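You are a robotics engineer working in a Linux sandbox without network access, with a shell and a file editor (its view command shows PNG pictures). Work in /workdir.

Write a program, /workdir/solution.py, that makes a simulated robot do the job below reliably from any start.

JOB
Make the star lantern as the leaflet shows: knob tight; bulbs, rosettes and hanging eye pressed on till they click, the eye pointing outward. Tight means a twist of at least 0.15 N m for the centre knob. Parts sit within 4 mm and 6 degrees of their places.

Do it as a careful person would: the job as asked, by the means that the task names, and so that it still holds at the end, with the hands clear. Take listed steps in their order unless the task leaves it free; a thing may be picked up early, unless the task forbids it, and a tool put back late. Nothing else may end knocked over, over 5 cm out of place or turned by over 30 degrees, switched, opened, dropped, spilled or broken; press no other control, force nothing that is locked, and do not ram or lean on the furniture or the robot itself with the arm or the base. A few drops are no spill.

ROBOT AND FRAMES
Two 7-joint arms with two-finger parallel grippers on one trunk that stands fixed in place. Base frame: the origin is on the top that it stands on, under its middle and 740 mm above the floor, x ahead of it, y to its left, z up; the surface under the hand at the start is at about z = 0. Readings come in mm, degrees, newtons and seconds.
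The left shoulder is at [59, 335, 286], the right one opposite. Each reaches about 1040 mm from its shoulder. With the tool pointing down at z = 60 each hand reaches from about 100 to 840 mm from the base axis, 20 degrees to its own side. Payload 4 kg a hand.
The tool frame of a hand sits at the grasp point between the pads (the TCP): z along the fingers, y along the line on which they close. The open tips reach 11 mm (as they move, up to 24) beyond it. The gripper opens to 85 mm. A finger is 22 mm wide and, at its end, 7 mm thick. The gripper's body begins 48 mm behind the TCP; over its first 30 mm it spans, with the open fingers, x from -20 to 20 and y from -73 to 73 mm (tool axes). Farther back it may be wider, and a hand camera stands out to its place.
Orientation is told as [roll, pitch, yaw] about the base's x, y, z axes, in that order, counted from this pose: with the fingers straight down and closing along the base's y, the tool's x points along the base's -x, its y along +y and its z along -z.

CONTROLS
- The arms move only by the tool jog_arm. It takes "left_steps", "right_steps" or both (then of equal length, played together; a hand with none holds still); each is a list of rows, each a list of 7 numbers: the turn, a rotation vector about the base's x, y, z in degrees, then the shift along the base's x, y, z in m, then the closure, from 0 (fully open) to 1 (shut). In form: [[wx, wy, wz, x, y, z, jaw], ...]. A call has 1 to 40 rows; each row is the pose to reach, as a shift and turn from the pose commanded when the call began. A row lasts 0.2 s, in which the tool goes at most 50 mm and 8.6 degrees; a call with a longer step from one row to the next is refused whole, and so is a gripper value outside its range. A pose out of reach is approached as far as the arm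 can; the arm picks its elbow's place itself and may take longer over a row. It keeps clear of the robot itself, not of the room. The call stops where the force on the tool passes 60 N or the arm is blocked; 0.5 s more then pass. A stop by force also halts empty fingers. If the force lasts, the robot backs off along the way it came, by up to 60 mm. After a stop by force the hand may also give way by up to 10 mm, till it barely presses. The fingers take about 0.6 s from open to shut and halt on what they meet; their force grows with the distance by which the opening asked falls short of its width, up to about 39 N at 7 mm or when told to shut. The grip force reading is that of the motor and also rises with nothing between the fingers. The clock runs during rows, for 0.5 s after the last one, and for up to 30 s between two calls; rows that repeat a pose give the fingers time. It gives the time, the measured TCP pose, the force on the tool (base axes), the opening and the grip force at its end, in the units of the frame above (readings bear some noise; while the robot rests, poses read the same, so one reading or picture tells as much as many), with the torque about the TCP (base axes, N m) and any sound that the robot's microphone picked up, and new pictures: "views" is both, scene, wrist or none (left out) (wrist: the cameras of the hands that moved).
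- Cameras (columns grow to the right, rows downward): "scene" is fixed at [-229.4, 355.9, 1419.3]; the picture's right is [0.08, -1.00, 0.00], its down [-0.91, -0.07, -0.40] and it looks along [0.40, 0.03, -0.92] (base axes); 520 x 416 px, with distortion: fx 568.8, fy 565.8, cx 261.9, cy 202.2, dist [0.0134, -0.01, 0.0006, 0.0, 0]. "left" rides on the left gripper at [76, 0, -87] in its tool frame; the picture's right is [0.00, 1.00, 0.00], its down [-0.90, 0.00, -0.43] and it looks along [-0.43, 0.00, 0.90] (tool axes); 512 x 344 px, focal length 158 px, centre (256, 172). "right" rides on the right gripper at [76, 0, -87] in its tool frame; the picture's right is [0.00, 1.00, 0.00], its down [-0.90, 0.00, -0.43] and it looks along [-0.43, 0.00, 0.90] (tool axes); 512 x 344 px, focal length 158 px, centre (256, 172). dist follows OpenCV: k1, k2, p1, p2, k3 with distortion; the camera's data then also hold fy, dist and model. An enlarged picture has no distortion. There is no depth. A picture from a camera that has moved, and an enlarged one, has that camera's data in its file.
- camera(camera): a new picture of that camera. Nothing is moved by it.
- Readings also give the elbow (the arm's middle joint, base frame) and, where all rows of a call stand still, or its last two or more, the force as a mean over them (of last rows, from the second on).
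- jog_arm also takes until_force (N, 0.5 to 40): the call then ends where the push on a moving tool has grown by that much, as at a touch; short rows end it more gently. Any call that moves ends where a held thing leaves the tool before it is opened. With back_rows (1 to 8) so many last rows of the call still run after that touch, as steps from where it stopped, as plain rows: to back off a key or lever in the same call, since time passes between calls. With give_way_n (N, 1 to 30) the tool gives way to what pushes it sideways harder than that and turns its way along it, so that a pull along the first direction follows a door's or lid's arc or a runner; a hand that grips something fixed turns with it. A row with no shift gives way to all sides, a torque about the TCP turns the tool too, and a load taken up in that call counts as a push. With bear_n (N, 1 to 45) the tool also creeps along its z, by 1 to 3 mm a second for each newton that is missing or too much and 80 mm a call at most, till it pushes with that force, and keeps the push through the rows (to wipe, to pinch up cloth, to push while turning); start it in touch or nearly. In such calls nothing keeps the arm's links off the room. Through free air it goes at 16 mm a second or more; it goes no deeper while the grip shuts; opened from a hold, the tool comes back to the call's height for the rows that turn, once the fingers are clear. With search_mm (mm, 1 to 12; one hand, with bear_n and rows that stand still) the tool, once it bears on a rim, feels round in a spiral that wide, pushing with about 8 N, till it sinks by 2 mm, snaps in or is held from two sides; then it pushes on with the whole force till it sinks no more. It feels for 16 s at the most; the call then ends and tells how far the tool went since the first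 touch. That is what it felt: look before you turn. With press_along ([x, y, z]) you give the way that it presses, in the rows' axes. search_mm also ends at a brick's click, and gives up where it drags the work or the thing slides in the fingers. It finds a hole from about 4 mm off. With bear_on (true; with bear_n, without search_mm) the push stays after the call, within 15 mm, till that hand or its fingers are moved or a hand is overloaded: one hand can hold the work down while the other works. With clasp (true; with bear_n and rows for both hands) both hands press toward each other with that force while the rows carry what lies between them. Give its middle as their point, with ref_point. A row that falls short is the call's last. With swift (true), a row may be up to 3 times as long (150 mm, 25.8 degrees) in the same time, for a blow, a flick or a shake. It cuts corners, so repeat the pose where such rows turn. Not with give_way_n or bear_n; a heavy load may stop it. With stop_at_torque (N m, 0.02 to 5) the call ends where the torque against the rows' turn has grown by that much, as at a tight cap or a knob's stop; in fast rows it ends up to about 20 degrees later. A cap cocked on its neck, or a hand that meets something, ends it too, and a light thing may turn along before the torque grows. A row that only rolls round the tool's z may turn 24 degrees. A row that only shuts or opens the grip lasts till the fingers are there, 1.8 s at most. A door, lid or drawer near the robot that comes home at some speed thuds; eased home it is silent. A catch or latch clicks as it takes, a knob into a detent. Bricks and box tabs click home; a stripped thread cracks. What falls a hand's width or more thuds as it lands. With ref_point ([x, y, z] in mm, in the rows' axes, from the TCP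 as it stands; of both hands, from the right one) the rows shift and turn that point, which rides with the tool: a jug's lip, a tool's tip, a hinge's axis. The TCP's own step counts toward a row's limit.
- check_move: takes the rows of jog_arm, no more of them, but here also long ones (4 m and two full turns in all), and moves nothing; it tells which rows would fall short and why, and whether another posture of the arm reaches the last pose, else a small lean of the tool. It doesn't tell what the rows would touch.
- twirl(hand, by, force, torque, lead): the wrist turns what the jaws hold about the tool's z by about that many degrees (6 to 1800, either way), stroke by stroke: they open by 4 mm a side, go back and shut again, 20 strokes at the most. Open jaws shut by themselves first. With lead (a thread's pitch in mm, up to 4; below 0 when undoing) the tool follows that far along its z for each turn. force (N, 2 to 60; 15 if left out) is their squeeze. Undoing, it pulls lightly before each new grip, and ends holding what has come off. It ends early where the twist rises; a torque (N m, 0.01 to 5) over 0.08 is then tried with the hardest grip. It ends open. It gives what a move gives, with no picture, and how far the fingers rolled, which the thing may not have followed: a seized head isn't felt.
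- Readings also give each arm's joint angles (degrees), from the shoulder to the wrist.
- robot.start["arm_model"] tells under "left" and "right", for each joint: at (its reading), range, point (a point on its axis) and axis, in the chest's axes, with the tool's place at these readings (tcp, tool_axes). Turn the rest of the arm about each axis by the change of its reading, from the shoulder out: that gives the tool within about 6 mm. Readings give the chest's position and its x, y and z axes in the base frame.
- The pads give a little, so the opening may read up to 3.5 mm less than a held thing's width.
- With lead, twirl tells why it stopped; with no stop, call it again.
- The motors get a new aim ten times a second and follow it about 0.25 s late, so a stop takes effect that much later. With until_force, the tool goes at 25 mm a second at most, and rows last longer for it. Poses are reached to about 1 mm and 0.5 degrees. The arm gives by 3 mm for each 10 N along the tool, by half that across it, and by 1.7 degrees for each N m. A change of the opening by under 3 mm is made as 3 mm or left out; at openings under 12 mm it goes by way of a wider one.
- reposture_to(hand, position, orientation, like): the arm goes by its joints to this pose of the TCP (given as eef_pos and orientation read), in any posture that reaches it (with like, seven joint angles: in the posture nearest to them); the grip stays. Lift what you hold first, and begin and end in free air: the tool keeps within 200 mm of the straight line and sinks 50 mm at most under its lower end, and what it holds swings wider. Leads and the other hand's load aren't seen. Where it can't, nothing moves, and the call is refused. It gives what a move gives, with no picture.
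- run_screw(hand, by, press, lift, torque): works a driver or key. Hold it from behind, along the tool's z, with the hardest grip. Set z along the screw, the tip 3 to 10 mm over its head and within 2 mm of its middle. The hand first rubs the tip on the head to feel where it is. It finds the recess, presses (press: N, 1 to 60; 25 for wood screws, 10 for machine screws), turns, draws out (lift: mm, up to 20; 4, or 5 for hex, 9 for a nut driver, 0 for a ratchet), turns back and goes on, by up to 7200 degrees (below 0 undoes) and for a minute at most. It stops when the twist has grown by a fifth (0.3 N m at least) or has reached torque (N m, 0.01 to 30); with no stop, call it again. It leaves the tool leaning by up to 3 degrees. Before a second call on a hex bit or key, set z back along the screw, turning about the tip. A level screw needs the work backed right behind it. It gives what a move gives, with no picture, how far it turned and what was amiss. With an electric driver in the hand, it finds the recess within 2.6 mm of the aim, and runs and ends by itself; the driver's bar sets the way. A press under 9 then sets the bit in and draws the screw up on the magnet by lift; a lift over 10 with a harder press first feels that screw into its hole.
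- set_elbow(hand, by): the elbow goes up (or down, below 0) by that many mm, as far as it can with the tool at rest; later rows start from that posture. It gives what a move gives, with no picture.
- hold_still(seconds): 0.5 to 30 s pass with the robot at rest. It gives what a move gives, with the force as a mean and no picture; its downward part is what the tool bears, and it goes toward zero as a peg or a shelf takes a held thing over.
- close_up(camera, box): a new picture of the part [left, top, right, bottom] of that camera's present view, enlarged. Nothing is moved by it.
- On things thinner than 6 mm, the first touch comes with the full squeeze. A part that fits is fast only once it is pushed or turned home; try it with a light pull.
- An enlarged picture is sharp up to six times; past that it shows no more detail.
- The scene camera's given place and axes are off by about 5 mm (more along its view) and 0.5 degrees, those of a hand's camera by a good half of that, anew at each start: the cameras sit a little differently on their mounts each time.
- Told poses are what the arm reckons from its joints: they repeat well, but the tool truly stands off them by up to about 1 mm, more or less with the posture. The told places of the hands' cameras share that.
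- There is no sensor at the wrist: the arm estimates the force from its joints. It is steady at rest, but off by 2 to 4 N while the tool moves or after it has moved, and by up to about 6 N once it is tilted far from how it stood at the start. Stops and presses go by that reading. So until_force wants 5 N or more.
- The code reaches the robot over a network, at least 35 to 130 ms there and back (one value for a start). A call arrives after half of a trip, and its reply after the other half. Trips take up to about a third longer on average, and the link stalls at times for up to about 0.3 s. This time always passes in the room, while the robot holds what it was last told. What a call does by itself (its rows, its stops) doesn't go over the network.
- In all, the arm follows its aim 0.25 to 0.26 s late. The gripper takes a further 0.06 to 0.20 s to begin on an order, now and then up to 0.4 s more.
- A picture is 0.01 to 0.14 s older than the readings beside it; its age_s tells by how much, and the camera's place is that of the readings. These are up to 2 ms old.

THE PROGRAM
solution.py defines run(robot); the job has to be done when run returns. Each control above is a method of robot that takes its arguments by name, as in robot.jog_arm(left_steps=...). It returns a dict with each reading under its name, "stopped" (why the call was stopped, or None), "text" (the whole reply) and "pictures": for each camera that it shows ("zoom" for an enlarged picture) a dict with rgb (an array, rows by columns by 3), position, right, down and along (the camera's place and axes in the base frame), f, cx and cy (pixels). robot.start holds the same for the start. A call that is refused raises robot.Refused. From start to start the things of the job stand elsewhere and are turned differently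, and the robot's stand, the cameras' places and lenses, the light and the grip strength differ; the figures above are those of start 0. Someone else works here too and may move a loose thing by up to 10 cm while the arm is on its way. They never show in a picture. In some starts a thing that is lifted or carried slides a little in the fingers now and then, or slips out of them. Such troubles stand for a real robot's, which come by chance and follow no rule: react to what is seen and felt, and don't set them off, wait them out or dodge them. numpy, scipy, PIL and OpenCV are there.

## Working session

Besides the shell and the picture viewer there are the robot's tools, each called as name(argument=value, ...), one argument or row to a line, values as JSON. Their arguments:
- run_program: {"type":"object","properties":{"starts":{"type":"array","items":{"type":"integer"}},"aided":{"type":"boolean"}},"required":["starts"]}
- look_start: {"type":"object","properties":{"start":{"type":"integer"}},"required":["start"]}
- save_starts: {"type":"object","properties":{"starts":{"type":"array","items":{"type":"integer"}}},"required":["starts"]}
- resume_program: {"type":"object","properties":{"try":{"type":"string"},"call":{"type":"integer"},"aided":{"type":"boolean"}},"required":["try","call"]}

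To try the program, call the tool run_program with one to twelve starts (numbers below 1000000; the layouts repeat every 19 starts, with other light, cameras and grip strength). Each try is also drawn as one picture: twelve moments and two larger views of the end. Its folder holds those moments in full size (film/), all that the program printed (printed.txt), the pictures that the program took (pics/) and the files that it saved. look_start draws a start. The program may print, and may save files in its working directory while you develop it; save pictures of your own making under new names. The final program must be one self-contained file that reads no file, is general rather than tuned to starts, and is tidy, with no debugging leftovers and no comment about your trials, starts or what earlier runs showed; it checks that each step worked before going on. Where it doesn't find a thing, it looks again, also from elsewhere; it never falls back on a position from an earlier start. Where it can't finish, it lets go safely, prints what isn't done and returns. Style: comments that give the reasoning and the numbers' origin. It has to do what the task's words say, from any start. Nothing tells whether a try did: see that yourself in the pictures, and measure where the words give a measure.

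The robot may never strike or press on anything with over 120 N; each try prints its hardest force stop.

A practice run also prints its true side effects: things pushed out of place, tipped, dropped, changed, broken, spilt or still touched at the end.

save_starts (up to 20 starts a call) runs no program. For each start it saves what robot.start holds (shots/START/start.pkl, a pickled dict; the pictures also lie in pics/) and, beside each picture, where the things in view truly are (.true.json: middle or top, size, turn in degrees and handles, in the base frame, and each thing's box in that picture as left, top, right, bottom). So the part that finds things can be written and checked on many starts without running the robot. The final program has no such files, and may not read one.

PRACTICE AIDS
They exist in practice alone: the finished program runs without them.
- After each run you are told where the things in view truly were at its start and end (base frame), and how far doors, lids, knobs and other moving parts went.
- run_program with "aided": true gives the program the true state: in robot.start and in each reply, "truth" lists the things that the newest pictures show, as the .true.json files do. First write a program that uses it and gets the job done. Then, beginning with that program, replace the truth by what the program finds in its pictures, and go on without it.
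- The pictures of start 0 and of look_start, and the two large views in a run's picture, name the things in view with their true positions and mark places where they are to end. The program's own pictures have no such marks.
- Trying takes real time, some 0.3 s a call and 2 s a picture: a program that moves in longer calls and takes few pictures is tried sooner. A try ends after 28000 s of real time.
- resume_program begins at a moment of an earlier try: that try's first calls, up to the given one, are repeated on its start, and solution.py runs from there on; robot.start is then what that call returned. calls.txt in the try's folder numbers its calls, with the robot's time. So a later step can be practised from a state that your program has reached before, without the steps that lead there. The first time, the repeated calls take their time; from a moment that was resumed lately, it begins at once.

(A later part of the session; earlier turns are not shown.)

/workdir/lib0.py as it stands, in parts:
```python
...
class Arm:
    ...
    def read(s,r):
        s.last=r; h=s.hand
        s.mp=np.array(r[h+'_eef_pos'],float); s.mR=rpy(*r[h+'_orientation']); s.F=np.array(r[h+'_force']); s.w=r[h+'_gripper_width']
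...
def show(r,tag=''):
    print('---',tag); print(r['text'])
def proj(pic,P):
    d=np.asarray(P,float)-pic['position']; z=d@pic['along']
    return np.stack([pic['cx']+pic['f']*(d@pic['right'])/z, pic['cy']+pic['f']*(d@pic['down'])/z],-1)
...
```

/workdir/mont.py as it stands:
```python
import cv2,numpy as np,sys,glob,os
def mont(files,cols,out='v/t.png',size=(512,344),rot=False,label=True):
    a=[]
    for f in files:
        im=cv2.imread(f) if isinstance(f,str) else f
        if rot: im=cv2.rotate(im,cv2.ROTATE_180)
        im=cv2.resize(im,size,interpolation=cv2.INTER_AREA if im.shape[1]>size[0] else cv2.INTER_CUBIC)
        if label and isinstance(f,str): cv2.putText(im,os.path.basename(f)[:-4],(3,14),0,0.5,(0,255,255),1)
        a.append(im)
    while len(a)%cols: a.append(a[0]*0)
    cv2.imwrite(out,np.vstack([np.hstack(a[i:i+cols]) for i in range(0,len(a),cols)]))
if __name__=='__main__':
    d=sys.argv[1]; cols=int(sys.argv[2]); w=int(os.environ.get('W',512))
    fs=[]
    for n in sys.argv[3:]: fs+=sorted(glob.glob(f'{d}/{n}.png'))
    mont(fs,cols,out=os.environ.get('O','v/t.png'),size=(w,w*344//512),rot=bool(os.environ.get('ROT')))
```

View /workdir/v/t.png

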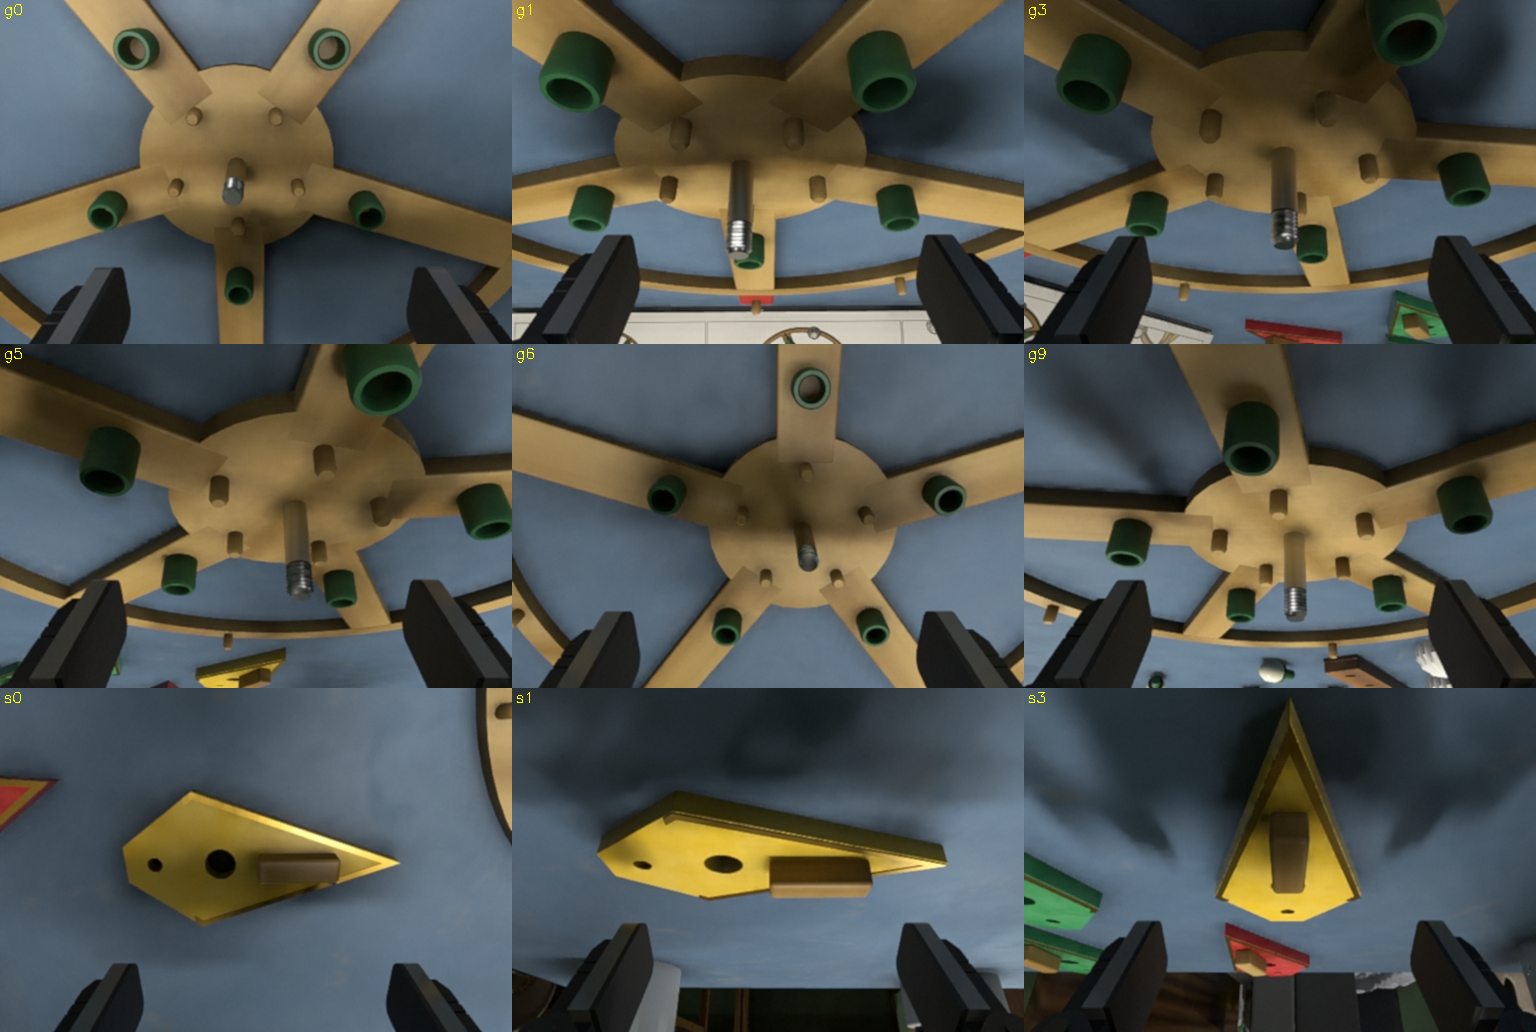

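```bash
cd /workdir; cat > dev.py <<'E'
from lib0 import *
from mont import mont
np.set_printoptions(precision=2,suppress=True,linewidth=160)
def ld(d,n): return pickle.load(open(f'runs/{d}/{n}.pkl','rb'))
def ray(pic,uv):
    uv=np.asarray(uv,float)
    return pic['along']+((uv[...,:1]-pic['cx'])*pic['right']+(uv[...,1:]-pic['cy'])*pic['down'])/pic['f']
def hit(pic,uv,z):
    d=ray(pic,uv); return pic['position']+d*((z-pic['position'][2])/d[...,2:])
def rect(pic,c,half,z,px=700,grid=10,yaw=0):
    g=(np.arange(px)+.5)/px*2*half-half
    X,Y=np.meshgrid(g,-g); ca,sa=np.cos(np.radians(yaw)),np.sin(np.radians(yaw))
    P=np.stack([c[0]+ca*X-sa*Y,c[1]+sa*X+ca*Y,X*0+z],-1)
    uv=(proj(pic,P)-.5).astype(np.float32)
    im=cv2.remap(np.ascontiguousarray(pic['rgb'][:,:,::-1]),uv[...,0],uv[...,1],cv2.INTER_CUBIC)
    for k in range(-int(half//grid),int(half//grid)+1):
        t=int((k*grid+half)/2/half*px); col=(255,255,255) if k%5==0 else (150,150,150)
        im[t:t+1,::4]=col; im[::4,t:t+1]=col
    return im
def tri(obs):
    A=np.zeros((3,3)); b=np.zeros(3)
    for pic,uv in obs:
        d=ray(pic,uv); d/=np.linalg.norm(d); M=np.eye(3)-np.outer(d,d); A+=M; b+=M@pic['position']
    return np.linalg.solve(A,b)
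E
python3 -c "
from dev import *
d='005_start15'
mont([rect(ld(d,'top'),[400,-28],180,8,760),rect(ld(d,'g0'),[400,-28],76,8,760),rect(ld(d,'s0'),[284,196],76,8,760,yaw=-89),rect(ld(d,'s2'),[284,196],76,8,760,yaw=-89)],2,size=(760,760))
"; O=v/t2.png W=384 python3 mont.py runs/005_start15 4 bulb? eye? flower? knob? ros0
```

```text
(no output)
```

View /workdir/v/t.png

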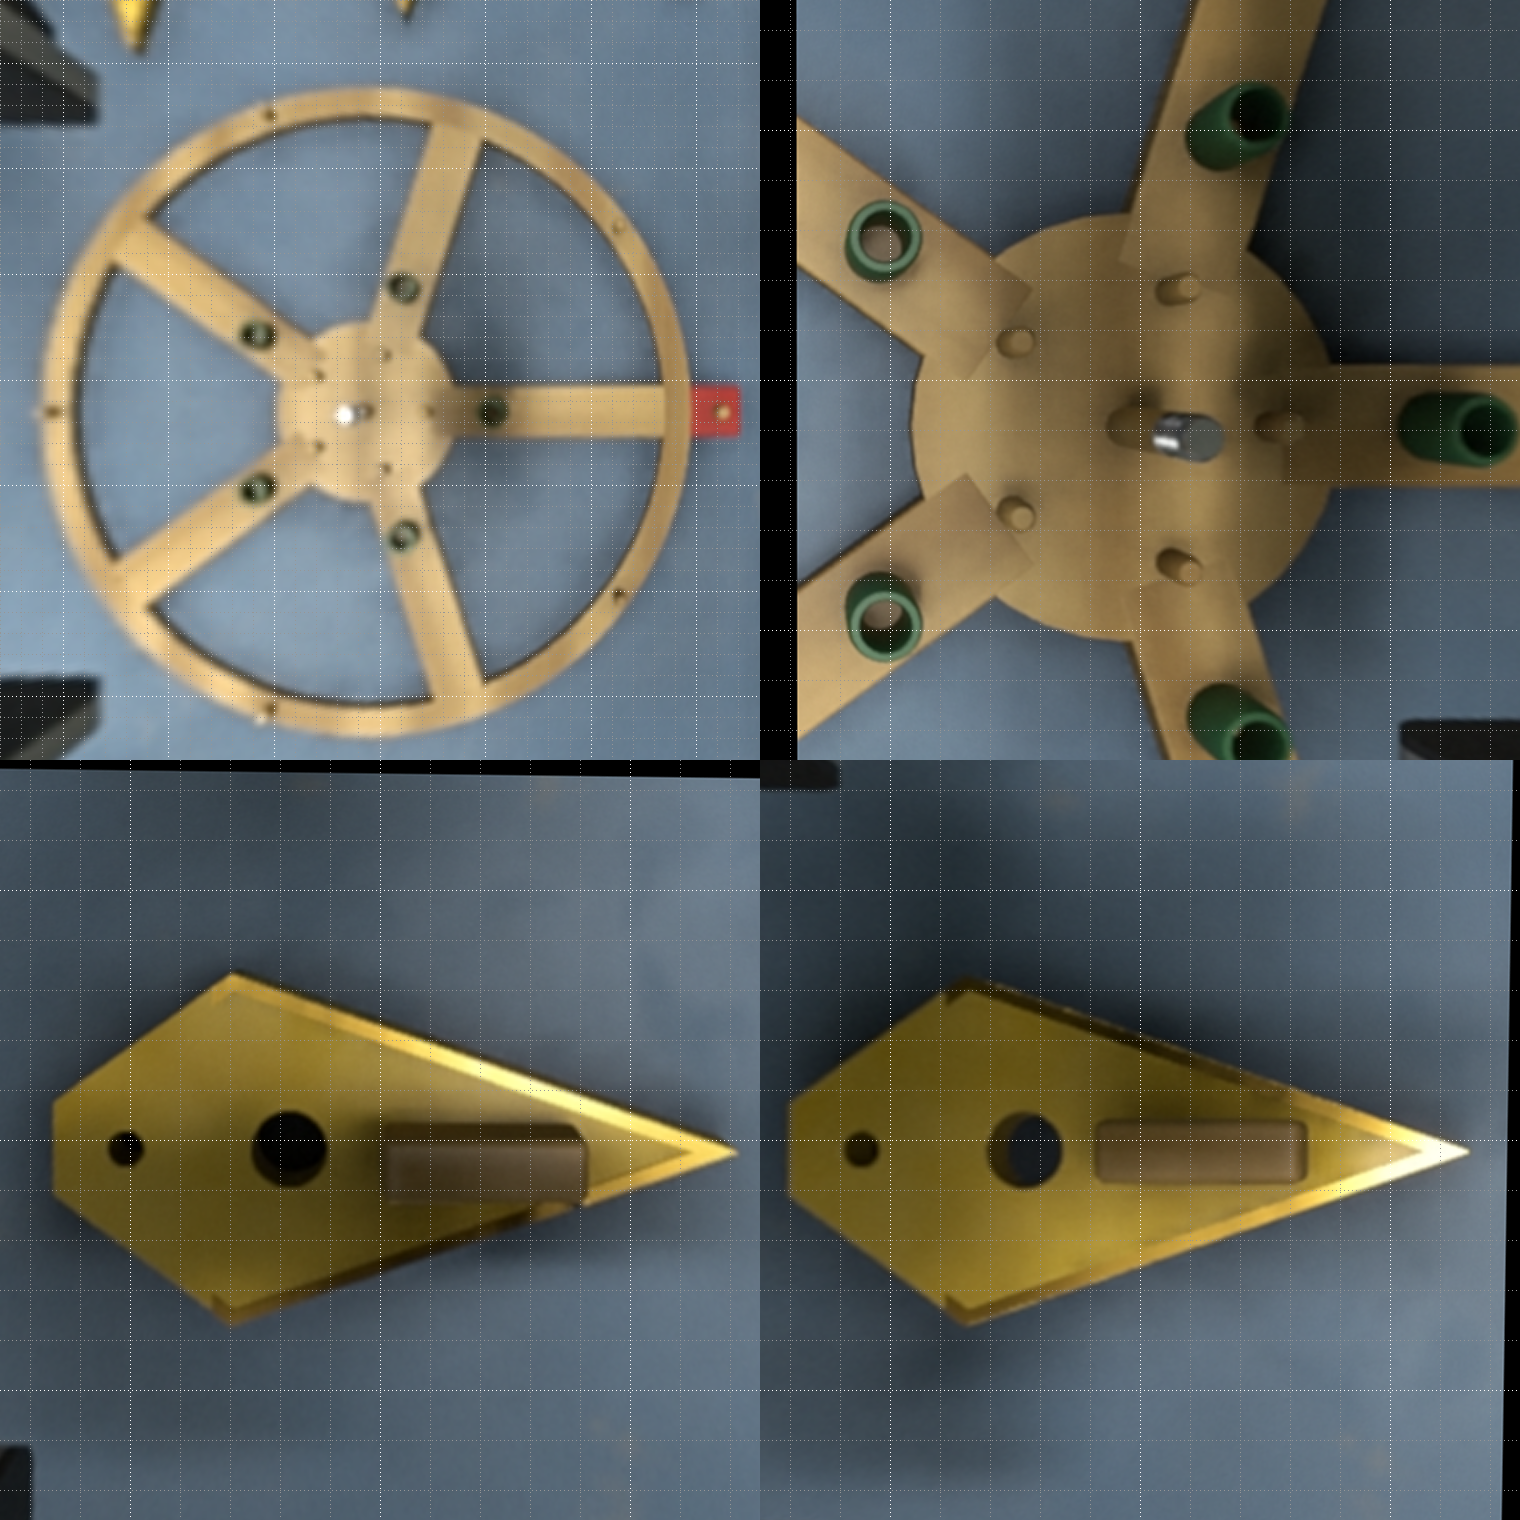

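View /workdir/v/t2.png

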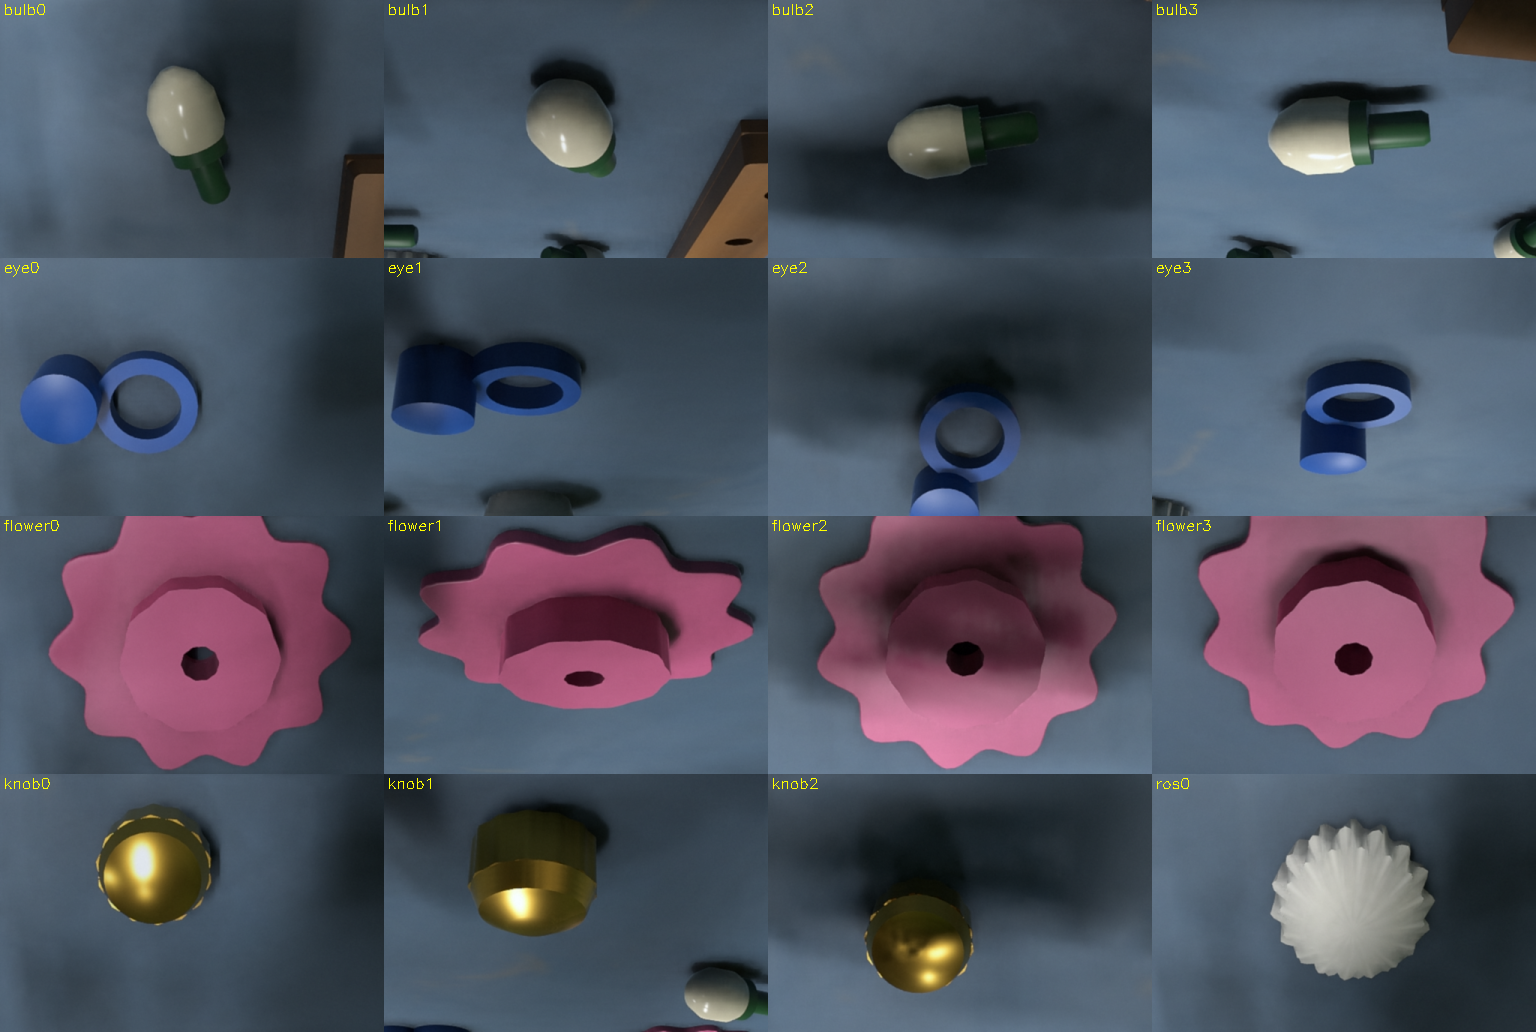

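```bash
cd /workdir; python3 -c "
from dev import *
mont([f'shots/{i}/pics/000_right.png' for i in range(16)],4,size=(384,258),label=False)
for i in range(19):
  o=[]
  for c in ['left','right']:
    im=pickle.load(open(f'shots/{i}/start.pkl','rb'))['pictures'][c]['rgb'][:200].reshape(-1,3).astype(float)
    m=(im[:,2]>im[:,0]*1.1)&(im[:,2]>im[:,1])&(im.sum(1)>120)
    t=np.median(im[m],0); o.append(f'{t} {np.log(t[[0,2]]/t[1])} {m.mean():.2f}')
  print(i,*o)
"
```

```text
0 [100. 121. 138.] [-0.19  0.13] 0.60 [ 94. 115. 130.] [-0.2   0.12] 0.78
1 [107. 126. 144.] [-0.16  0.13] 0.60 [ 98. 117. 133.] [-0.18  0.13] 0.77
2 [ 97. 117. 133.] [-0.19  0.13] 0.59 [ 84.  98. 108.] [-0.15  0.1 ] 0.67
3 [ 92. 106. 118.] [-0.14  0.11] 0.62 [ 92. 108. 124.] [-0.16  0.14] 0.73
4 [ 80.  96. 111.] [-0.18  0.15] 0.58 [100. 118. 134.] [-0.17  0.13] 0.65
5 [106. 127. 144.] [-0.18  0.13] 0.60 [ 85. 102. 116.] [-0.18  0.13] 0.71
6 [122. 149. 175.] [-0.2   0.16] 0.62 [ 96. 115. 134.] [-0.18  0.15] 0.63
7 [118. 143. 163.] [-0.19  0.13] 0.63 [110. 124. 137.] [-0.12  0.1 ] 0.69
8 [112. 130. 147.] [-0.15  0.12] 0.54 [101. 118. 130.] [-0.16  0.1 ] 0.77
9 [ 89. 107. 122.] [-0.18  0.13] 0.62 [ 87. 100. 116.] [-0.14  0.15] 0.64
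10 [ 91.  99. 103.] [-0.08  0.04] 0.16 [105. 128. 150.] [-0.2   0.16] 0.72
11 [113. 135. 159.] [-0.18  0.16] 0.60 [ 83.  99. 117.] [-0.18  0.17] 0.70
12 [ 99. 113. 127.] [-0.13  0.12] 0.61 [ 88. 103. 114.] [-0.16  0.1 ] 0.77
13 [101. 120. 137.] [-0.17  0.13] 0.59 [ 96. 121. 140.] [-0.23  0.15] 0.73
14 [105. 122. 139.] [-0.15  0.13] 0.57 [ 91. 110. 130.] [-0.19  0.17] 0.60
15 [101. 121. 138.] [-0.18  0.13] 0.62 [ 86. 105. 123.] [-0.2   0.16] 0.74
16 [111. 128. 143.] [-0.14  0.11] 0.59 [ 80.  95. 111.] [-0.17  0.16] 0.69
17 [ 86. 107. 127.] [-0.22  0.17] 0.65 [ 84. 101. 118.] [-0.18  0.16] 0.78
18 [123. 134. 148.] [-0.09  0.1 ] 0.48 [ 87. 104. 122.] [-0.18  0.16] 0.73
```

View /workdir/v/t.png

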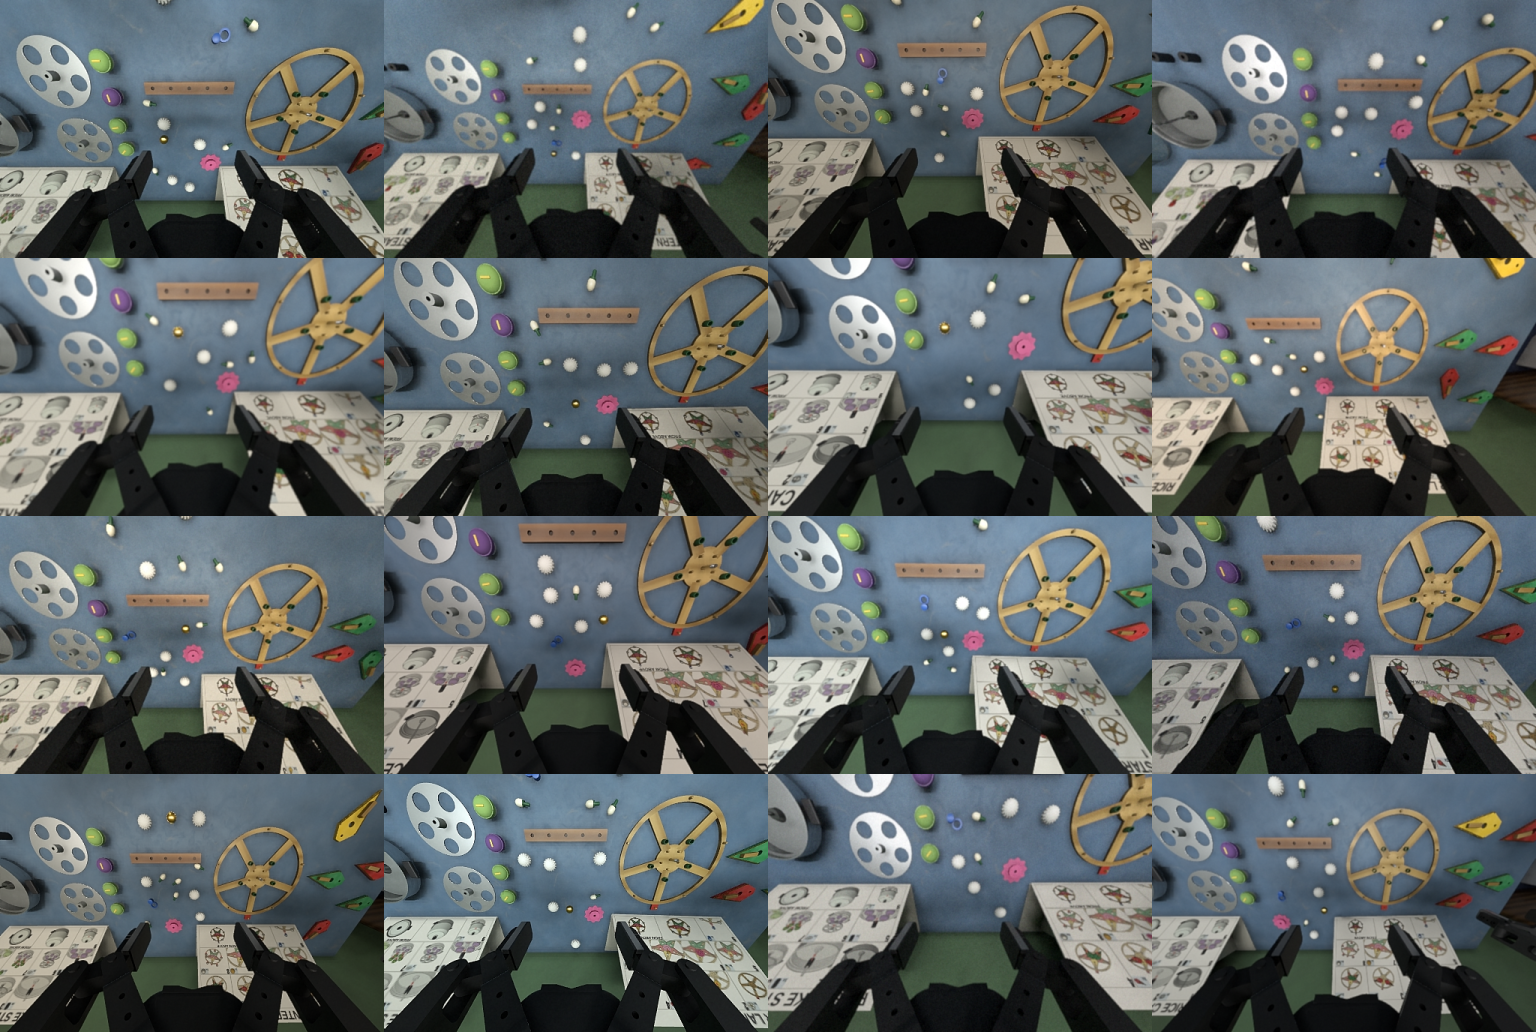

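```bash
cd /workdir; python3 -c "
from dev import *
import matplotlib
" 2>&1 | tail -1; python3 -c "
from dev import *
# chroma chart of all pixels in selected pictures
W=700
im=np.zeros((W,2*W,3),np.uint8)+128
for d,ns in [('005_start15','g0 g1 g5 s0 s1 s3 bulb0 bulb2 bulb3 eye0 eye1 eye2 flower1 flower2 knob0 knob1 ros0 top f0'),('004_start15','w w2 p1 rack1 rack2 w4')]:
  for n in ns.split():
    c=cv2.GaussianBlur(ld(d,n)['rgb'],(0,0),1).reshape(-1,3)[::3]
    h=cv2.cvtColor(c[None].astype(np.float32)/255,cv2.COLOR_RGB2HSV)[0]
    ok=c.max(1)>18
    x=(((h[:,0]+60)%360)/360*(2*W-1)).astype(int); y=((1-h[:,1])*(W-1)).astype(int)
    im[y[ok],x[ok]]=c[ok,::-1]
for a in range(-60,300,20):
    x=int((a+60)/360*2*W); im[::6,x]=255; cv2.putText(im,str(a),(x+2,12),0,.45,(255,255,255))
for s in range(1,10): im[int(W*(1-s/10)),::6]=255; cv2.putText(im,str(s/10),(2,int(W*(1-s/10))),0,.45,(255,255,255))
cv2.imwrite('v/t.png',im)
"
```

```text
ModuleNotFoundError: No module named 'matplotlib'
```

View /workdir/v/t.png

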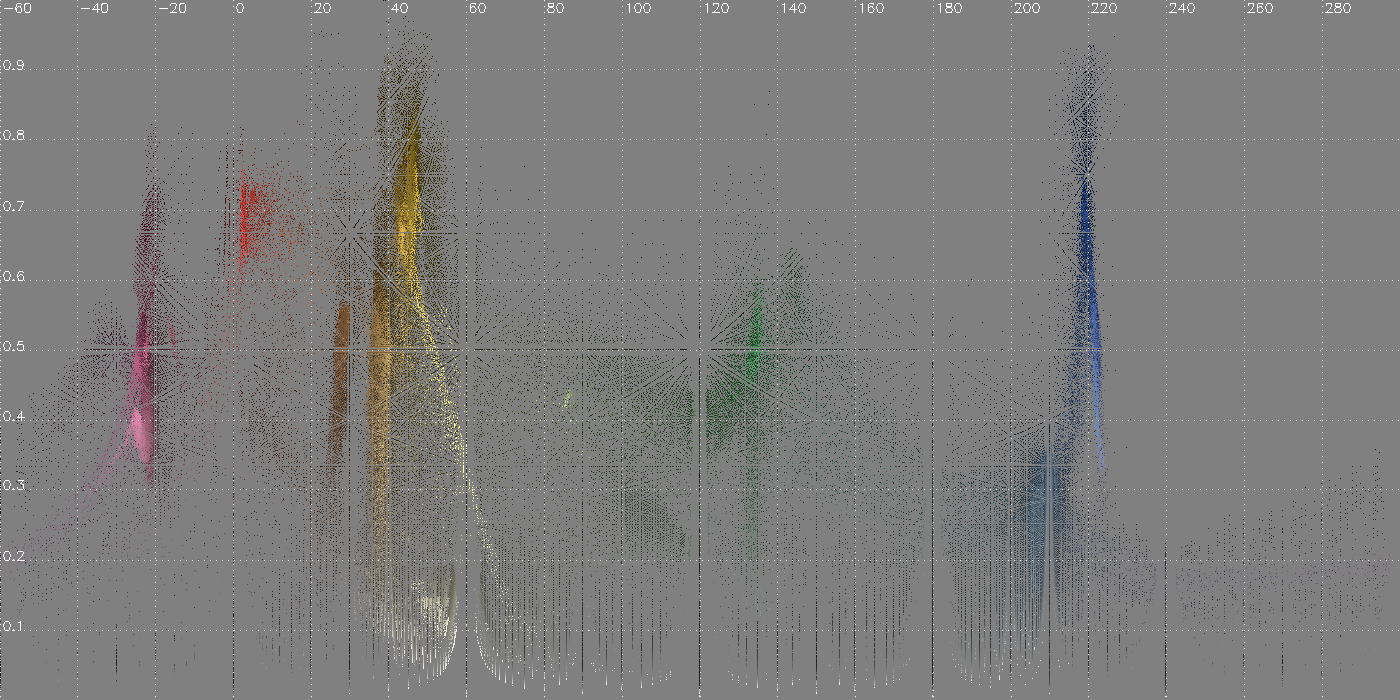

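```bash
cd /workdir; mkdir -p src; cat > src/a_head.py <<'E'
import math

import cv2
import numpy as np
from scipy import ndimage
from scipy.spatial.transform import Rotation

E
cat > src/b_geom.py <<'E'

# ---------------------------------------------------------------------------------------------
# Poses: 4 x 4 matrices, millimetres and degrees.
# ---------------------------------------------------------------------------------------------

def shift(x=0.0, y=0.0, z=0.0):
    pose = np.eye(4)
    pose[:3, 3] = x, y, z
    return pose


def turn(x=0.0, y=0.0, z=0.0):
    """The turn by the rotation vector (x, y, z)."""
    pose = np.eye(4)
    pose[:3, :3] = Rotation.from_rotvec([x, y, z], degrees=True).as_matrix()
    return pose


def nudge(six):
    """A shift (first three numbers) and a turn (last three) in one."""
    return shift(*six[:3]) @ turn(*six[3:6])


def inverse(pose):
    return np.linalg.inv(pose)


def carry(pose, points):
    return np.asarray(points, float) @ pose[:3, :3].T + pose[:3, 3]


def flat_pose(x, y, yaw=0.0, z=0.0):
    return shift(x, y, z) @ turn(z=yaw)


def heading(pose, axis=0):
    """Where an axis of the pose points, seen from above."""
    return math.degrees(math.atan2(pose[1, axis], pose[0, axis]))


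def rotation_vector(pose):
    return Rotation.from_matrix(pose[:3, :3]).as_rotvec(degrees=True)


def wrap(angle):
    return (angle + 180.0) % 360.0 - 180.0


def length(vector):
    return float(np.linalg.norm(vector))


def apart(a, b):
    """The level distance between two poses."""
    return length(a[:2, 3] - b[:2, 3])

E
cat > src/d_view.py <<'E'

# ---------------------------------------------------------------------------------------------
# Pictures
# ---------------------------------------------------------------------------------------------

# Hue range (degrees) and least saturation of each colour once the table reads TABLE_TINT.
HUES = {
    "pink": (-45, -12, 0.22),
    "red": (-11, 18, 0.35),
    "rack": (18, 32, 0.22),
    "wood": (22, 58, 0.12),
    "yellow": (39, 70, 0.52),
    "gold": (28, 75, 0.35),
    "green": (100, 168, 0.22),
    "blue": (213, 240, 0.36),
    "table": (185, 226, 0.08),
}
TABLE_TINT = np.array([0.835, 1.0, 1.145])


class View:
    """A picture with its camera. `eye` is the camera's pose (x right, y down, z along)."""

    def __init__(self, picture, mount=np.eye(4), gains=(1.0, 1.0, 1.0), hidden=()):
        self.told = np.eye(4)
        axes = np.array([picture["right"], picture["down"], picture["along"]], float).T
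        self.told[:3, :3] = Rotation.from_matrix(axes).as_matrix()
        self.told[:3, 3] = picture["position"]
        self.eye = self.told @ mount
        self.f = float(picture["f"])
        # The told centre counts from the picture's corner, array indices from a pixel's middle.
        self.centre = np.array([picture["cx"], picture["cy"]], float) - 0.5
        self.rgb = cv2.GaussianBlur(picture["rgb"].astype(np.float32), (0, 0), 0.7) * np.float32(gains)
        self.size = self.rgb.shape[:2]
        self.hsv = cv2.cvtColor(self.rgb, cv2.COLOR_RGB2HSV)
        self.masks = {}
        self.blind = np.zeros(self.size, np.uint8)
        for points in hidden:
            self.paint(self.blind, points, 1)

    def to_pixels(self, in_camera):
        return self.centre + self.f * in_camera[..., :2] / np.maximum(in_camera[..., 2:], 1.0)

    def project(self, points):
        return self.to_pixels(carry(inverse(self.eye), points))

    def at_height(self, pixels, z):
        """The points at height z that these pixels show."""
        flat = (np.asarray(pixels, float) - self.centre) / self.f
        rays = np.concatenate([flat, np.ones_like(flat[..., :1])], -1) @ self.eye[:3, :3].T
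        return self.eye[:3, 3] + rays * (z - self.eye[2, 3]) / np.minimum(rays[..., 2:], -1e-3)

    def paint(self, canvas, points, value):
        """Fills the outline of the convex body with these corners."""
        fill_hull(canvas, self.project(points), value)

    def mask(self, colour):
        if colour not in self.masks:
            hue, saturation, value = np.moveaxis(self.hsv, -1, 0)
            if colour == "white":
                # White is told from a pale patch of the table by being no bluer than it is red.
                blueness = (self.rgb[..., 2] - self.rgb[..., 0]) / (value + 1)
                found = (saturation < 0.3) & (blueness < 0.05) & (value > 45) & ~self.mask("green")
            else:
                low, high, least = HUES[colour]
                found = ((hue - low) % 360 < high - low) & (saturation > least) & (value > 10)
            self.masks[colour] = found
        return self.masks[colour]


def fill_hull(canvas, pixels, value):
    corners = np.clip(np.round(pixels * 8), -2e5, 2e5).astype(np.int32)
    cv2.fillConvexPoly(canvas, cv2.convexHull(corners), value, shift=3)


def sample(image, pixels):
    """The image at these (column, row) places, an array n x m x 2, interpolated."""
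    places = pixels.astype(np.float32)
    return cv2.remap(image, places[..., 0], places[..., 1], cv2.INTER_LINEAR, borderMode=cv2.BORDER_REPLICATE)


def outline(view, shape, in_camera, spacing):
    """Points on the borders that the shape's colours should have in the picture.

    A shape is a list of (colour, corners) of convex bodies, those in front last; colour None
    only hides. Gives the points (shape's frame), their outward normals (picture) and colours.
    """
    colours = sorted({colour for colour, _ in shape}, key=str)
    canvas = np.zeros(view.size, np.uint8)
    points, normals, labels = [np.zeros((0, 3))], [np.zeros((0, 2))], [np.zeros(0, int)]
    for colour, corners in shape:
        seen = carry(in_camera, corners)
        if seen[:, 2].min() < 15:
            continue
        pixels = view.to_pixels(seen)
        if (pixels.max(0) < 0).any() or (pixels.min(0) > view.size[::-1]).any():
            continue
        label = colours.index(colour) + 1 if colour else 255
        fill_hull(canvas, pixels, label)
        ring = cv2.convexHull(pixels.astype(np.float32), returnPoints=False)[:, 0]
        after = np.roll(ring, -1)
        sides = pixels[after] - pixels[ring]
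        spans = np.maximum(np.linalg.norm(sides, axis=1), 1e-6)
        ends = np.cumsum(spans)
        along = np.arange(spacing / 2, ends[-1], spacing)
        side = np.searchsorted(ends, along)
        part = (1 - (ends[side] - along) / spans[side])[:, None]
        points.append(corners[ring[side]] * (1 - part) + corners[after[side]] * part)
        normals.append(sides[side][:, ::-1] * [1, -1] / spans[side, None])
        labels.append(np.full(len(side), label))
    points, normals, labels = np.vstack(points), np.vstack(normals), np.concatenate(labels)
    canvas[view.blind > 0] = 255
    pixels = view.to_pixels(carry(in_camera, points))
    keep = (labels < 255) & (pixels > 5).all(1) & (pixels < np.array(view.size[::-1]) - 6).all(1)
    points, normals, labels, pixels = points[keep], normals[keep], labels[keep], pixels[keep]
    for step in (-2.0, 2.5, 4.0):
        column, row = np.round(pixels + step * normals).astype(int).T
        there = canvas[row, column]
        keep = there == labels if step < 0 else (there != labels) & (there != 255)
        points, normals, labels, pixels = points[keep], normals[keep], labels[keep], pixels[keep]
    return points, normals, np.array(colours, object)[labels - 1]


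def find_edges(view, pixels, normals, colours, reach):
    """How far along each normal its colour really ends (NaN where it doesn't within reach)."""
    steps = np.arange(-reach - 5, reach + 6, dtype=float)
    lines = pixels[:, None] + steps[None, :, None] * normals[:, None]
    inside = np.zeros(lines.shape[:2], np.float32)
    for colour in set(colours):
        inside[colours == colour] = sample(view.mask(colour).astype(np.float32), lines[colours == colour])
    drop = ndimage.correlate1d(inside, np.array([1, 1, 1, 0, -1, -1, -1]) / 3.0, axis=1, mode="nearest")
    drop[sample(view.blind.astype(np.float32), lines) > 0] = 0
    score = np.where(np.abs(steps) <= reach, drop - 0.25 * np.abs(steps) / reach, -1)
    rows, best = np.arange(len(pixels)), score.argmax(1)
    # The mask's border depends on its thresholds; the steepest change of colour near it doesn't.
    fine = np.arange(-3.0, 3.01, 0.5)
    lines = pixels[:, None] + (steps[best, None] + fine)[..., None] * normals[:, None]
    profile = sample(view.rgb, lines)
    slope = np.linalg.norm(profile[:, 4:] - profile[:, :-4], axis=2) / np.sqrt(
        profile[:, 2:-2].sum(2) + 20)
    weight = np.maximum(slope - 0.75 * slope.max(1, keepdims=True), 0) + 1e-9
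    offsets = steps[best] + (weight * fine[2:-2]).sum(1) / weight.sum(1)
    return np.where(drop[rows, best] > 0.6, offsets, np.nan)


def fit_outlines(views, shape, placing, spread, reaches):
    """Finds the numbers x for which the shape's outline lies best on the pictures' edges.

    placing(x) lists the shape's pose in each camera; x = 0 is the first guess and `spread` says
    how far off each number may be. Edges are sought within each of `reaches` (mm) in turn.
    Also gives the share of the outline that then lies on an edge, and how many points it has.
    """
    spread = np.asarray(spread, float)
    x = np.zeros(len(spread))
    share, total = 0.0, 0
    for reach in reaches:
        matches, total = [], 0
        for view, in_camera in zip(views, placing(x)):
            points, normals, colours = outline(view, shape, in_camera, 3.0)
            total += len(points)
            if len(points) == 0:
                matches.append((points, normals, np.zeros(0), np.zeros(0)))
                continue
            seen = carry(in_camera, points)
            pixels, scale = view.to_pixels(seen), view.f / np.median(seen[:, 2])
            window = int(np.clip(reach * scale, 3, 70))
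            offsets = find_edges(view, pixels, normals, colours, window)
            found = np.isfinite(offsets)
            goal = ((pixels * normals).sum(1) + offsets)[found]
            matches.append((points[found], normals[found], goal, np.full(found.sum(), max(window / 5, 0.8))))
        slack = np.concatenate([match[3] for match in matches])
        if len(slack) < 12:
            return x, 0.0, total

        def misfit(trial):
            return np.concatenate([
                (view.to_pixels(carry(in_camera, points)) * normals).sum(1) - goal
                for view, in_camera, (points, normals, goal, _) in zip(views, placing(trial), matches)])

        for _ in range(4):
            error = misfit(x)
            slopes = np.stack([(misfit(x + step) - error) / 0.01 for step in np.eye(len(x)) * 0.01], 1)
            # Neighbouring points err together, so each counts as if it were 3 pixels unsure.
            weight = 1 / (1 + (error / slack) ** 2) ** 2 / 3.0 ** 2
            normal = slopes.T @ (slopes * weight[:, None]) + np.diag(spread ** -2)
            x = x - np.linalg.solve(normal, slopes.T @ (weight * error) + x / spread ** 2)
        share = float((np.abs(misfit(x)) < 2.5 * slack).sum()) / total
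    return x, share, total


def fit_pose(view, shape, guess, spread, reaches):
    """The shape's pose, the share of its outline that fits, and the outline's point count.

    `spread` is for shifts along and turns about the shape's own axes.
    """
    start = inverse(view.eye) @ guess
    x, share, total = fit_outlines([view], shape, lambda x: [start @ nudge(x)], spread, reaches)
    return guess @ nudge(x), share, total

E
cat > src/c_shapes.py <<'E'

def lathe(profile, x=0.0, y=0.0, sides=32):
    """The corners of a round body with these (radius, height) pairs."""
    angles = np.arange(sides) * 2 * np.pi / sides
    return np.array([[x + r * math.cos(a), y + r * math.sin(a), z] for r, z in profile for a in angles])


def prism(corners, low, high):
    return np.array([[x, y, z] for x, y in corners for z in (low, high)], float)


def block(x0, x1, y0, y1, low, high):
    return prism([(x0, y0), (x1, y0), (x1, y1), (x0, y1)], low, high)


def hoop(inner, outer, low, high, x=0.0, pieces=60):
    """A flat ring as convex pieces."""
    angles = np.linspace(0, 2 * np.pi, pieces + 1)
    return [prism([(x + r * math.cos(a), r * math.sin(a)) for r in (inner, outer) for a in pair], low, high)
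            for pair in zip(angles, angles[1:])]

E
cat > dev.py <<'E'
import glob,pickle,os,sys,json
from mont import mont
for f in sorted(glob.glob('/workdir/src/[a-y]*.py')): exec(compile(open(f).read(),f,'exec'))
np.set_printoptions(precision=2,suppress=True,linewidth=160)
def ld(d,n): return pickle.load(open(glob.glob(f'/workdir/runs/{d}*/{n}.pkl')[0],'rb'))
def draw(view,shape,pose,k=1,im=None):
    if im is None: im=cv2.resize(np.clip(view.rgb[:,:,::-1],0,255).astype(np.uint8),None,fx=k,fy=k,interpolation=cv2.INTER_CUBIC)
    ic=inverse(view.eye)@pose
    p,n,c=outline(view,shape,ic,3.0)
    if len(p)==0: return im
    px=view.to_pixels(carry(ic,p)); o=find_edges(view,px,n,c,3)
    for q,oo in zip(px,o):
        col=(0,0,255) if not np.isfinite(oo) else (0,255,0) if abs(oo)<1.2 else (0,255,255)
        cv2.circle(im,tuple(np.round(((q+.5)*k-.5)*8).astype(int)),int(5*k),col,-1,shift=3)
    return im
def fit_dims(views,make,d0,placing,nx,reaches=(3,2,1,1,.7),ds=3.0,xs=None):
    """joint fit of dims and poses; samples are re-expressed on the vertices by nearest segment"""
    from scipy.optimize import least_squares
    d=np.array(d0,float); x=np.zeros(nx); xs=np.full(nx,10.) if xs is None else np.array(xs,float)
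    for reach in reaches:
        M=[]
        sh=make(d); shs=[make(d+e*0.01) for e in np.eye(len(d))]
        V=np.vstack([c for _,c in sh]); dV=np.stack([(np.vstack([c for _,c in s])-V)/0.01 for s in shs],-1)
        for v,ic in zip(views,placing(x)):
            p,n,c=outline(v,sh,ic,3.0)
            if not len(p): M.append(None); continue
            # find supporting vertex pairs
            A=[];B=[];o=0
            for _,cn in sh:
                r=cv2.convexHull(v.to_pixels(carry(ic,cn)).astype(np.float32),returnPoints=False)[:,0]; A+=list(r+o); B+=list(np.roll(r,-1)+o); o+=len(cn)
            A=np.array(A);B=np.array(B); E=V[B]-V[A]
            t=np.clip(((p[:,None]-V[A])*E).sum(-1)/np.maximum((E*E).sum(-1),1e-9),0,1); k=np.linalg.norm(V[A]+t[...,None]*E-p[:,None],axis=-1).argmin(1); t=t[np.arange(len(p)),k]
            dp=dV[A[k]]*(1-t)[:,None,None]+dV[B[k]]*t[:,None,None]
            s=carry(ic,p); px=v.to_pixels(s); off=find_edges(v,px,n,c,int(np.clip(reach*v.f/np.median(s[:,2]),3,60))); ok=np.isfinite(off)
            M.append((p[ok],dp[ok],n[ok],((px*n).sum(1)+off)[ok]))
        def res(y):
            return np.concatenate([(v.to_pixels(carry(ic,m[0]+m[1]@(y[nx:]-d)))*m[2]).sum(1)-m[3] for v,ic,m in zip(views,placing(y[:nx]),M) if m]+[(y[nx:]-d0)/ds,y[:nx]/xs])
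        r=least_squares(res,np.r_[x,d],loss='cauchy',f_scale=max(.6,reach*.6)); x=r.x[:nx]; d=r.x[nx:]
    print('n',len(r.fun),'median px',np.median(np.abs(r.fun)))
    return x,d
E
cat > t1.py <<'E'
from dev import *
def make(d):
    Ro,Ri,h,hs,w,Rh,Rs,rs,zs,xt,ht,xp,rp,zp=d
    sh=[('red',block(Ri+5,xt,-w,w,0,ht))]
    sh+=[('wood',p) for p in hoop(Ri,Ro,0,h)]
    sh+=[('wood',lathe([(Rh,0),(Rh,hs)],sides=48))]
    for k in range(5):
        T=turn(z=72*k)
        sh+=[('wood',carry(T,block(30,145,-w,w,0,hs)))]
        sh+=[('wood',carry(turn(z=36+72*k),lathe([(3,h),(3,zp-.7),(2.3,zp)],x=146,sides=12)))]
    sh+=[('wood',lathe([(rp,ht),(rp,zp-.7),(rp-.7,zp)],x=xp,sides=16))]
    for k in range(5): sh+=[('green',carry(turn(z=72*k),lathe([(rs,hs),(rs,zs-.7),(rs-.7,zs)],x=Rs)))]
    sh+=[(None,lathe([(4.5,hs),(4.5,45)]))]
    return sh
vs=[View(ld('005',f'g{i}')) for i in range(10)]+[View(ld('005',f'f{i}')) for i in range(0,10,2)]
for v in vs:
    v.blind=cv2.dilate(cv2.morphologyEx(((v.hsv[...,2]<45)&(v.hsv[...,1]<.25)).astype(np.uint8),cv2.MORPH_OPEN,np.ones((7,7))),np.ones((9,9)))
F0=flat_pose(394,-37,0)
pl=lambda x:[inverse(v.told@nudge(x[3:9]))@F0@flat_pose(*x[:3]) for v in vs]
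x,d=fit_dims(vs,make,[153,139,8,8,12,42,61,7,22,177,8,167,3,17],pl,9,reaches=(5,4,3,2,1,1,.7))
print(x,d)
sh=make(d); F=F0@flat_pose(*x[:3]); ims=[]
for v in vs:
    v.eye=v.told@nudge(x[3:9])
    P,s,n=fit_pose(v,sh,F,[3,3,3,1,1,1],(1,1,1)); e=inverse(F)@P; print(e[:3,3],rotation_vector(e),round(s,2),n)
    ims.append(draw(v,sh,P,1.5))
mont([ims[i] for i in (0,3,6,9,10,13)],2,size=(768,516))
E
python3 t1.py
```

```text
n 11925 median px 0.4139030671089188
[ 1.32 -3.08  0.26 -3.29 -1.72  0.08  0.09  0.16 -0.07] [154.17 142.     7.84   7.8   11.7   42.53  60.78   6.7   20.75 177.35   7.39 167.18   2.78  16.81]
[ 0.29 -0.25 -0.56] [-0.05 -0.19 -0.05] 0.89 774
[-0.64  0.07  0.23] [-0.16 -0.01 -0.02] 0.91 1045
[ 0.25  0.21 -0.5 ] [ 0.01 -0.15  0.01] 0.91 779
[-0.22 -0.1   0.22] [-0.16 -0.04 -0.05] 0.93 941
[-0.14  0.07 -0.15] [-0.21  0.02  0.07] 0.85 764
[-0.09  0.04 -0.07] [-0.14  0.01 -0.01] 0.9 972
[ 0.07 -0.02 -0.29] [-0.22  0.05 -0.02] 0.82 768
[0.12 0.19 0.08] [-0.1  -0.   -0.05] 0.84 980
[0.06 0.24 0.07] [-0.21 -0.15 -0.  ] 0.8 752
[0.23 0.17 0.43] [-0.12 -0.05  0.02] 0.89 996
[ 0.43 -0.06  0.17] [-0.09  0.16 -0.04] 0.93 804
[0.3  0.33 0.17] [-0.28  0.06  0.04] 0.92 819
[-0.27  0.24 -0.05] [-0.2  -0.15 -0.01] 0.92 831
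[-0.14 -0.07  0.07] [-0.15 -0.16  0.01] 0.87 801
[-0.02 -0.19  0.16] [ 0.01 -0.06  0.01] 0.88 839
```

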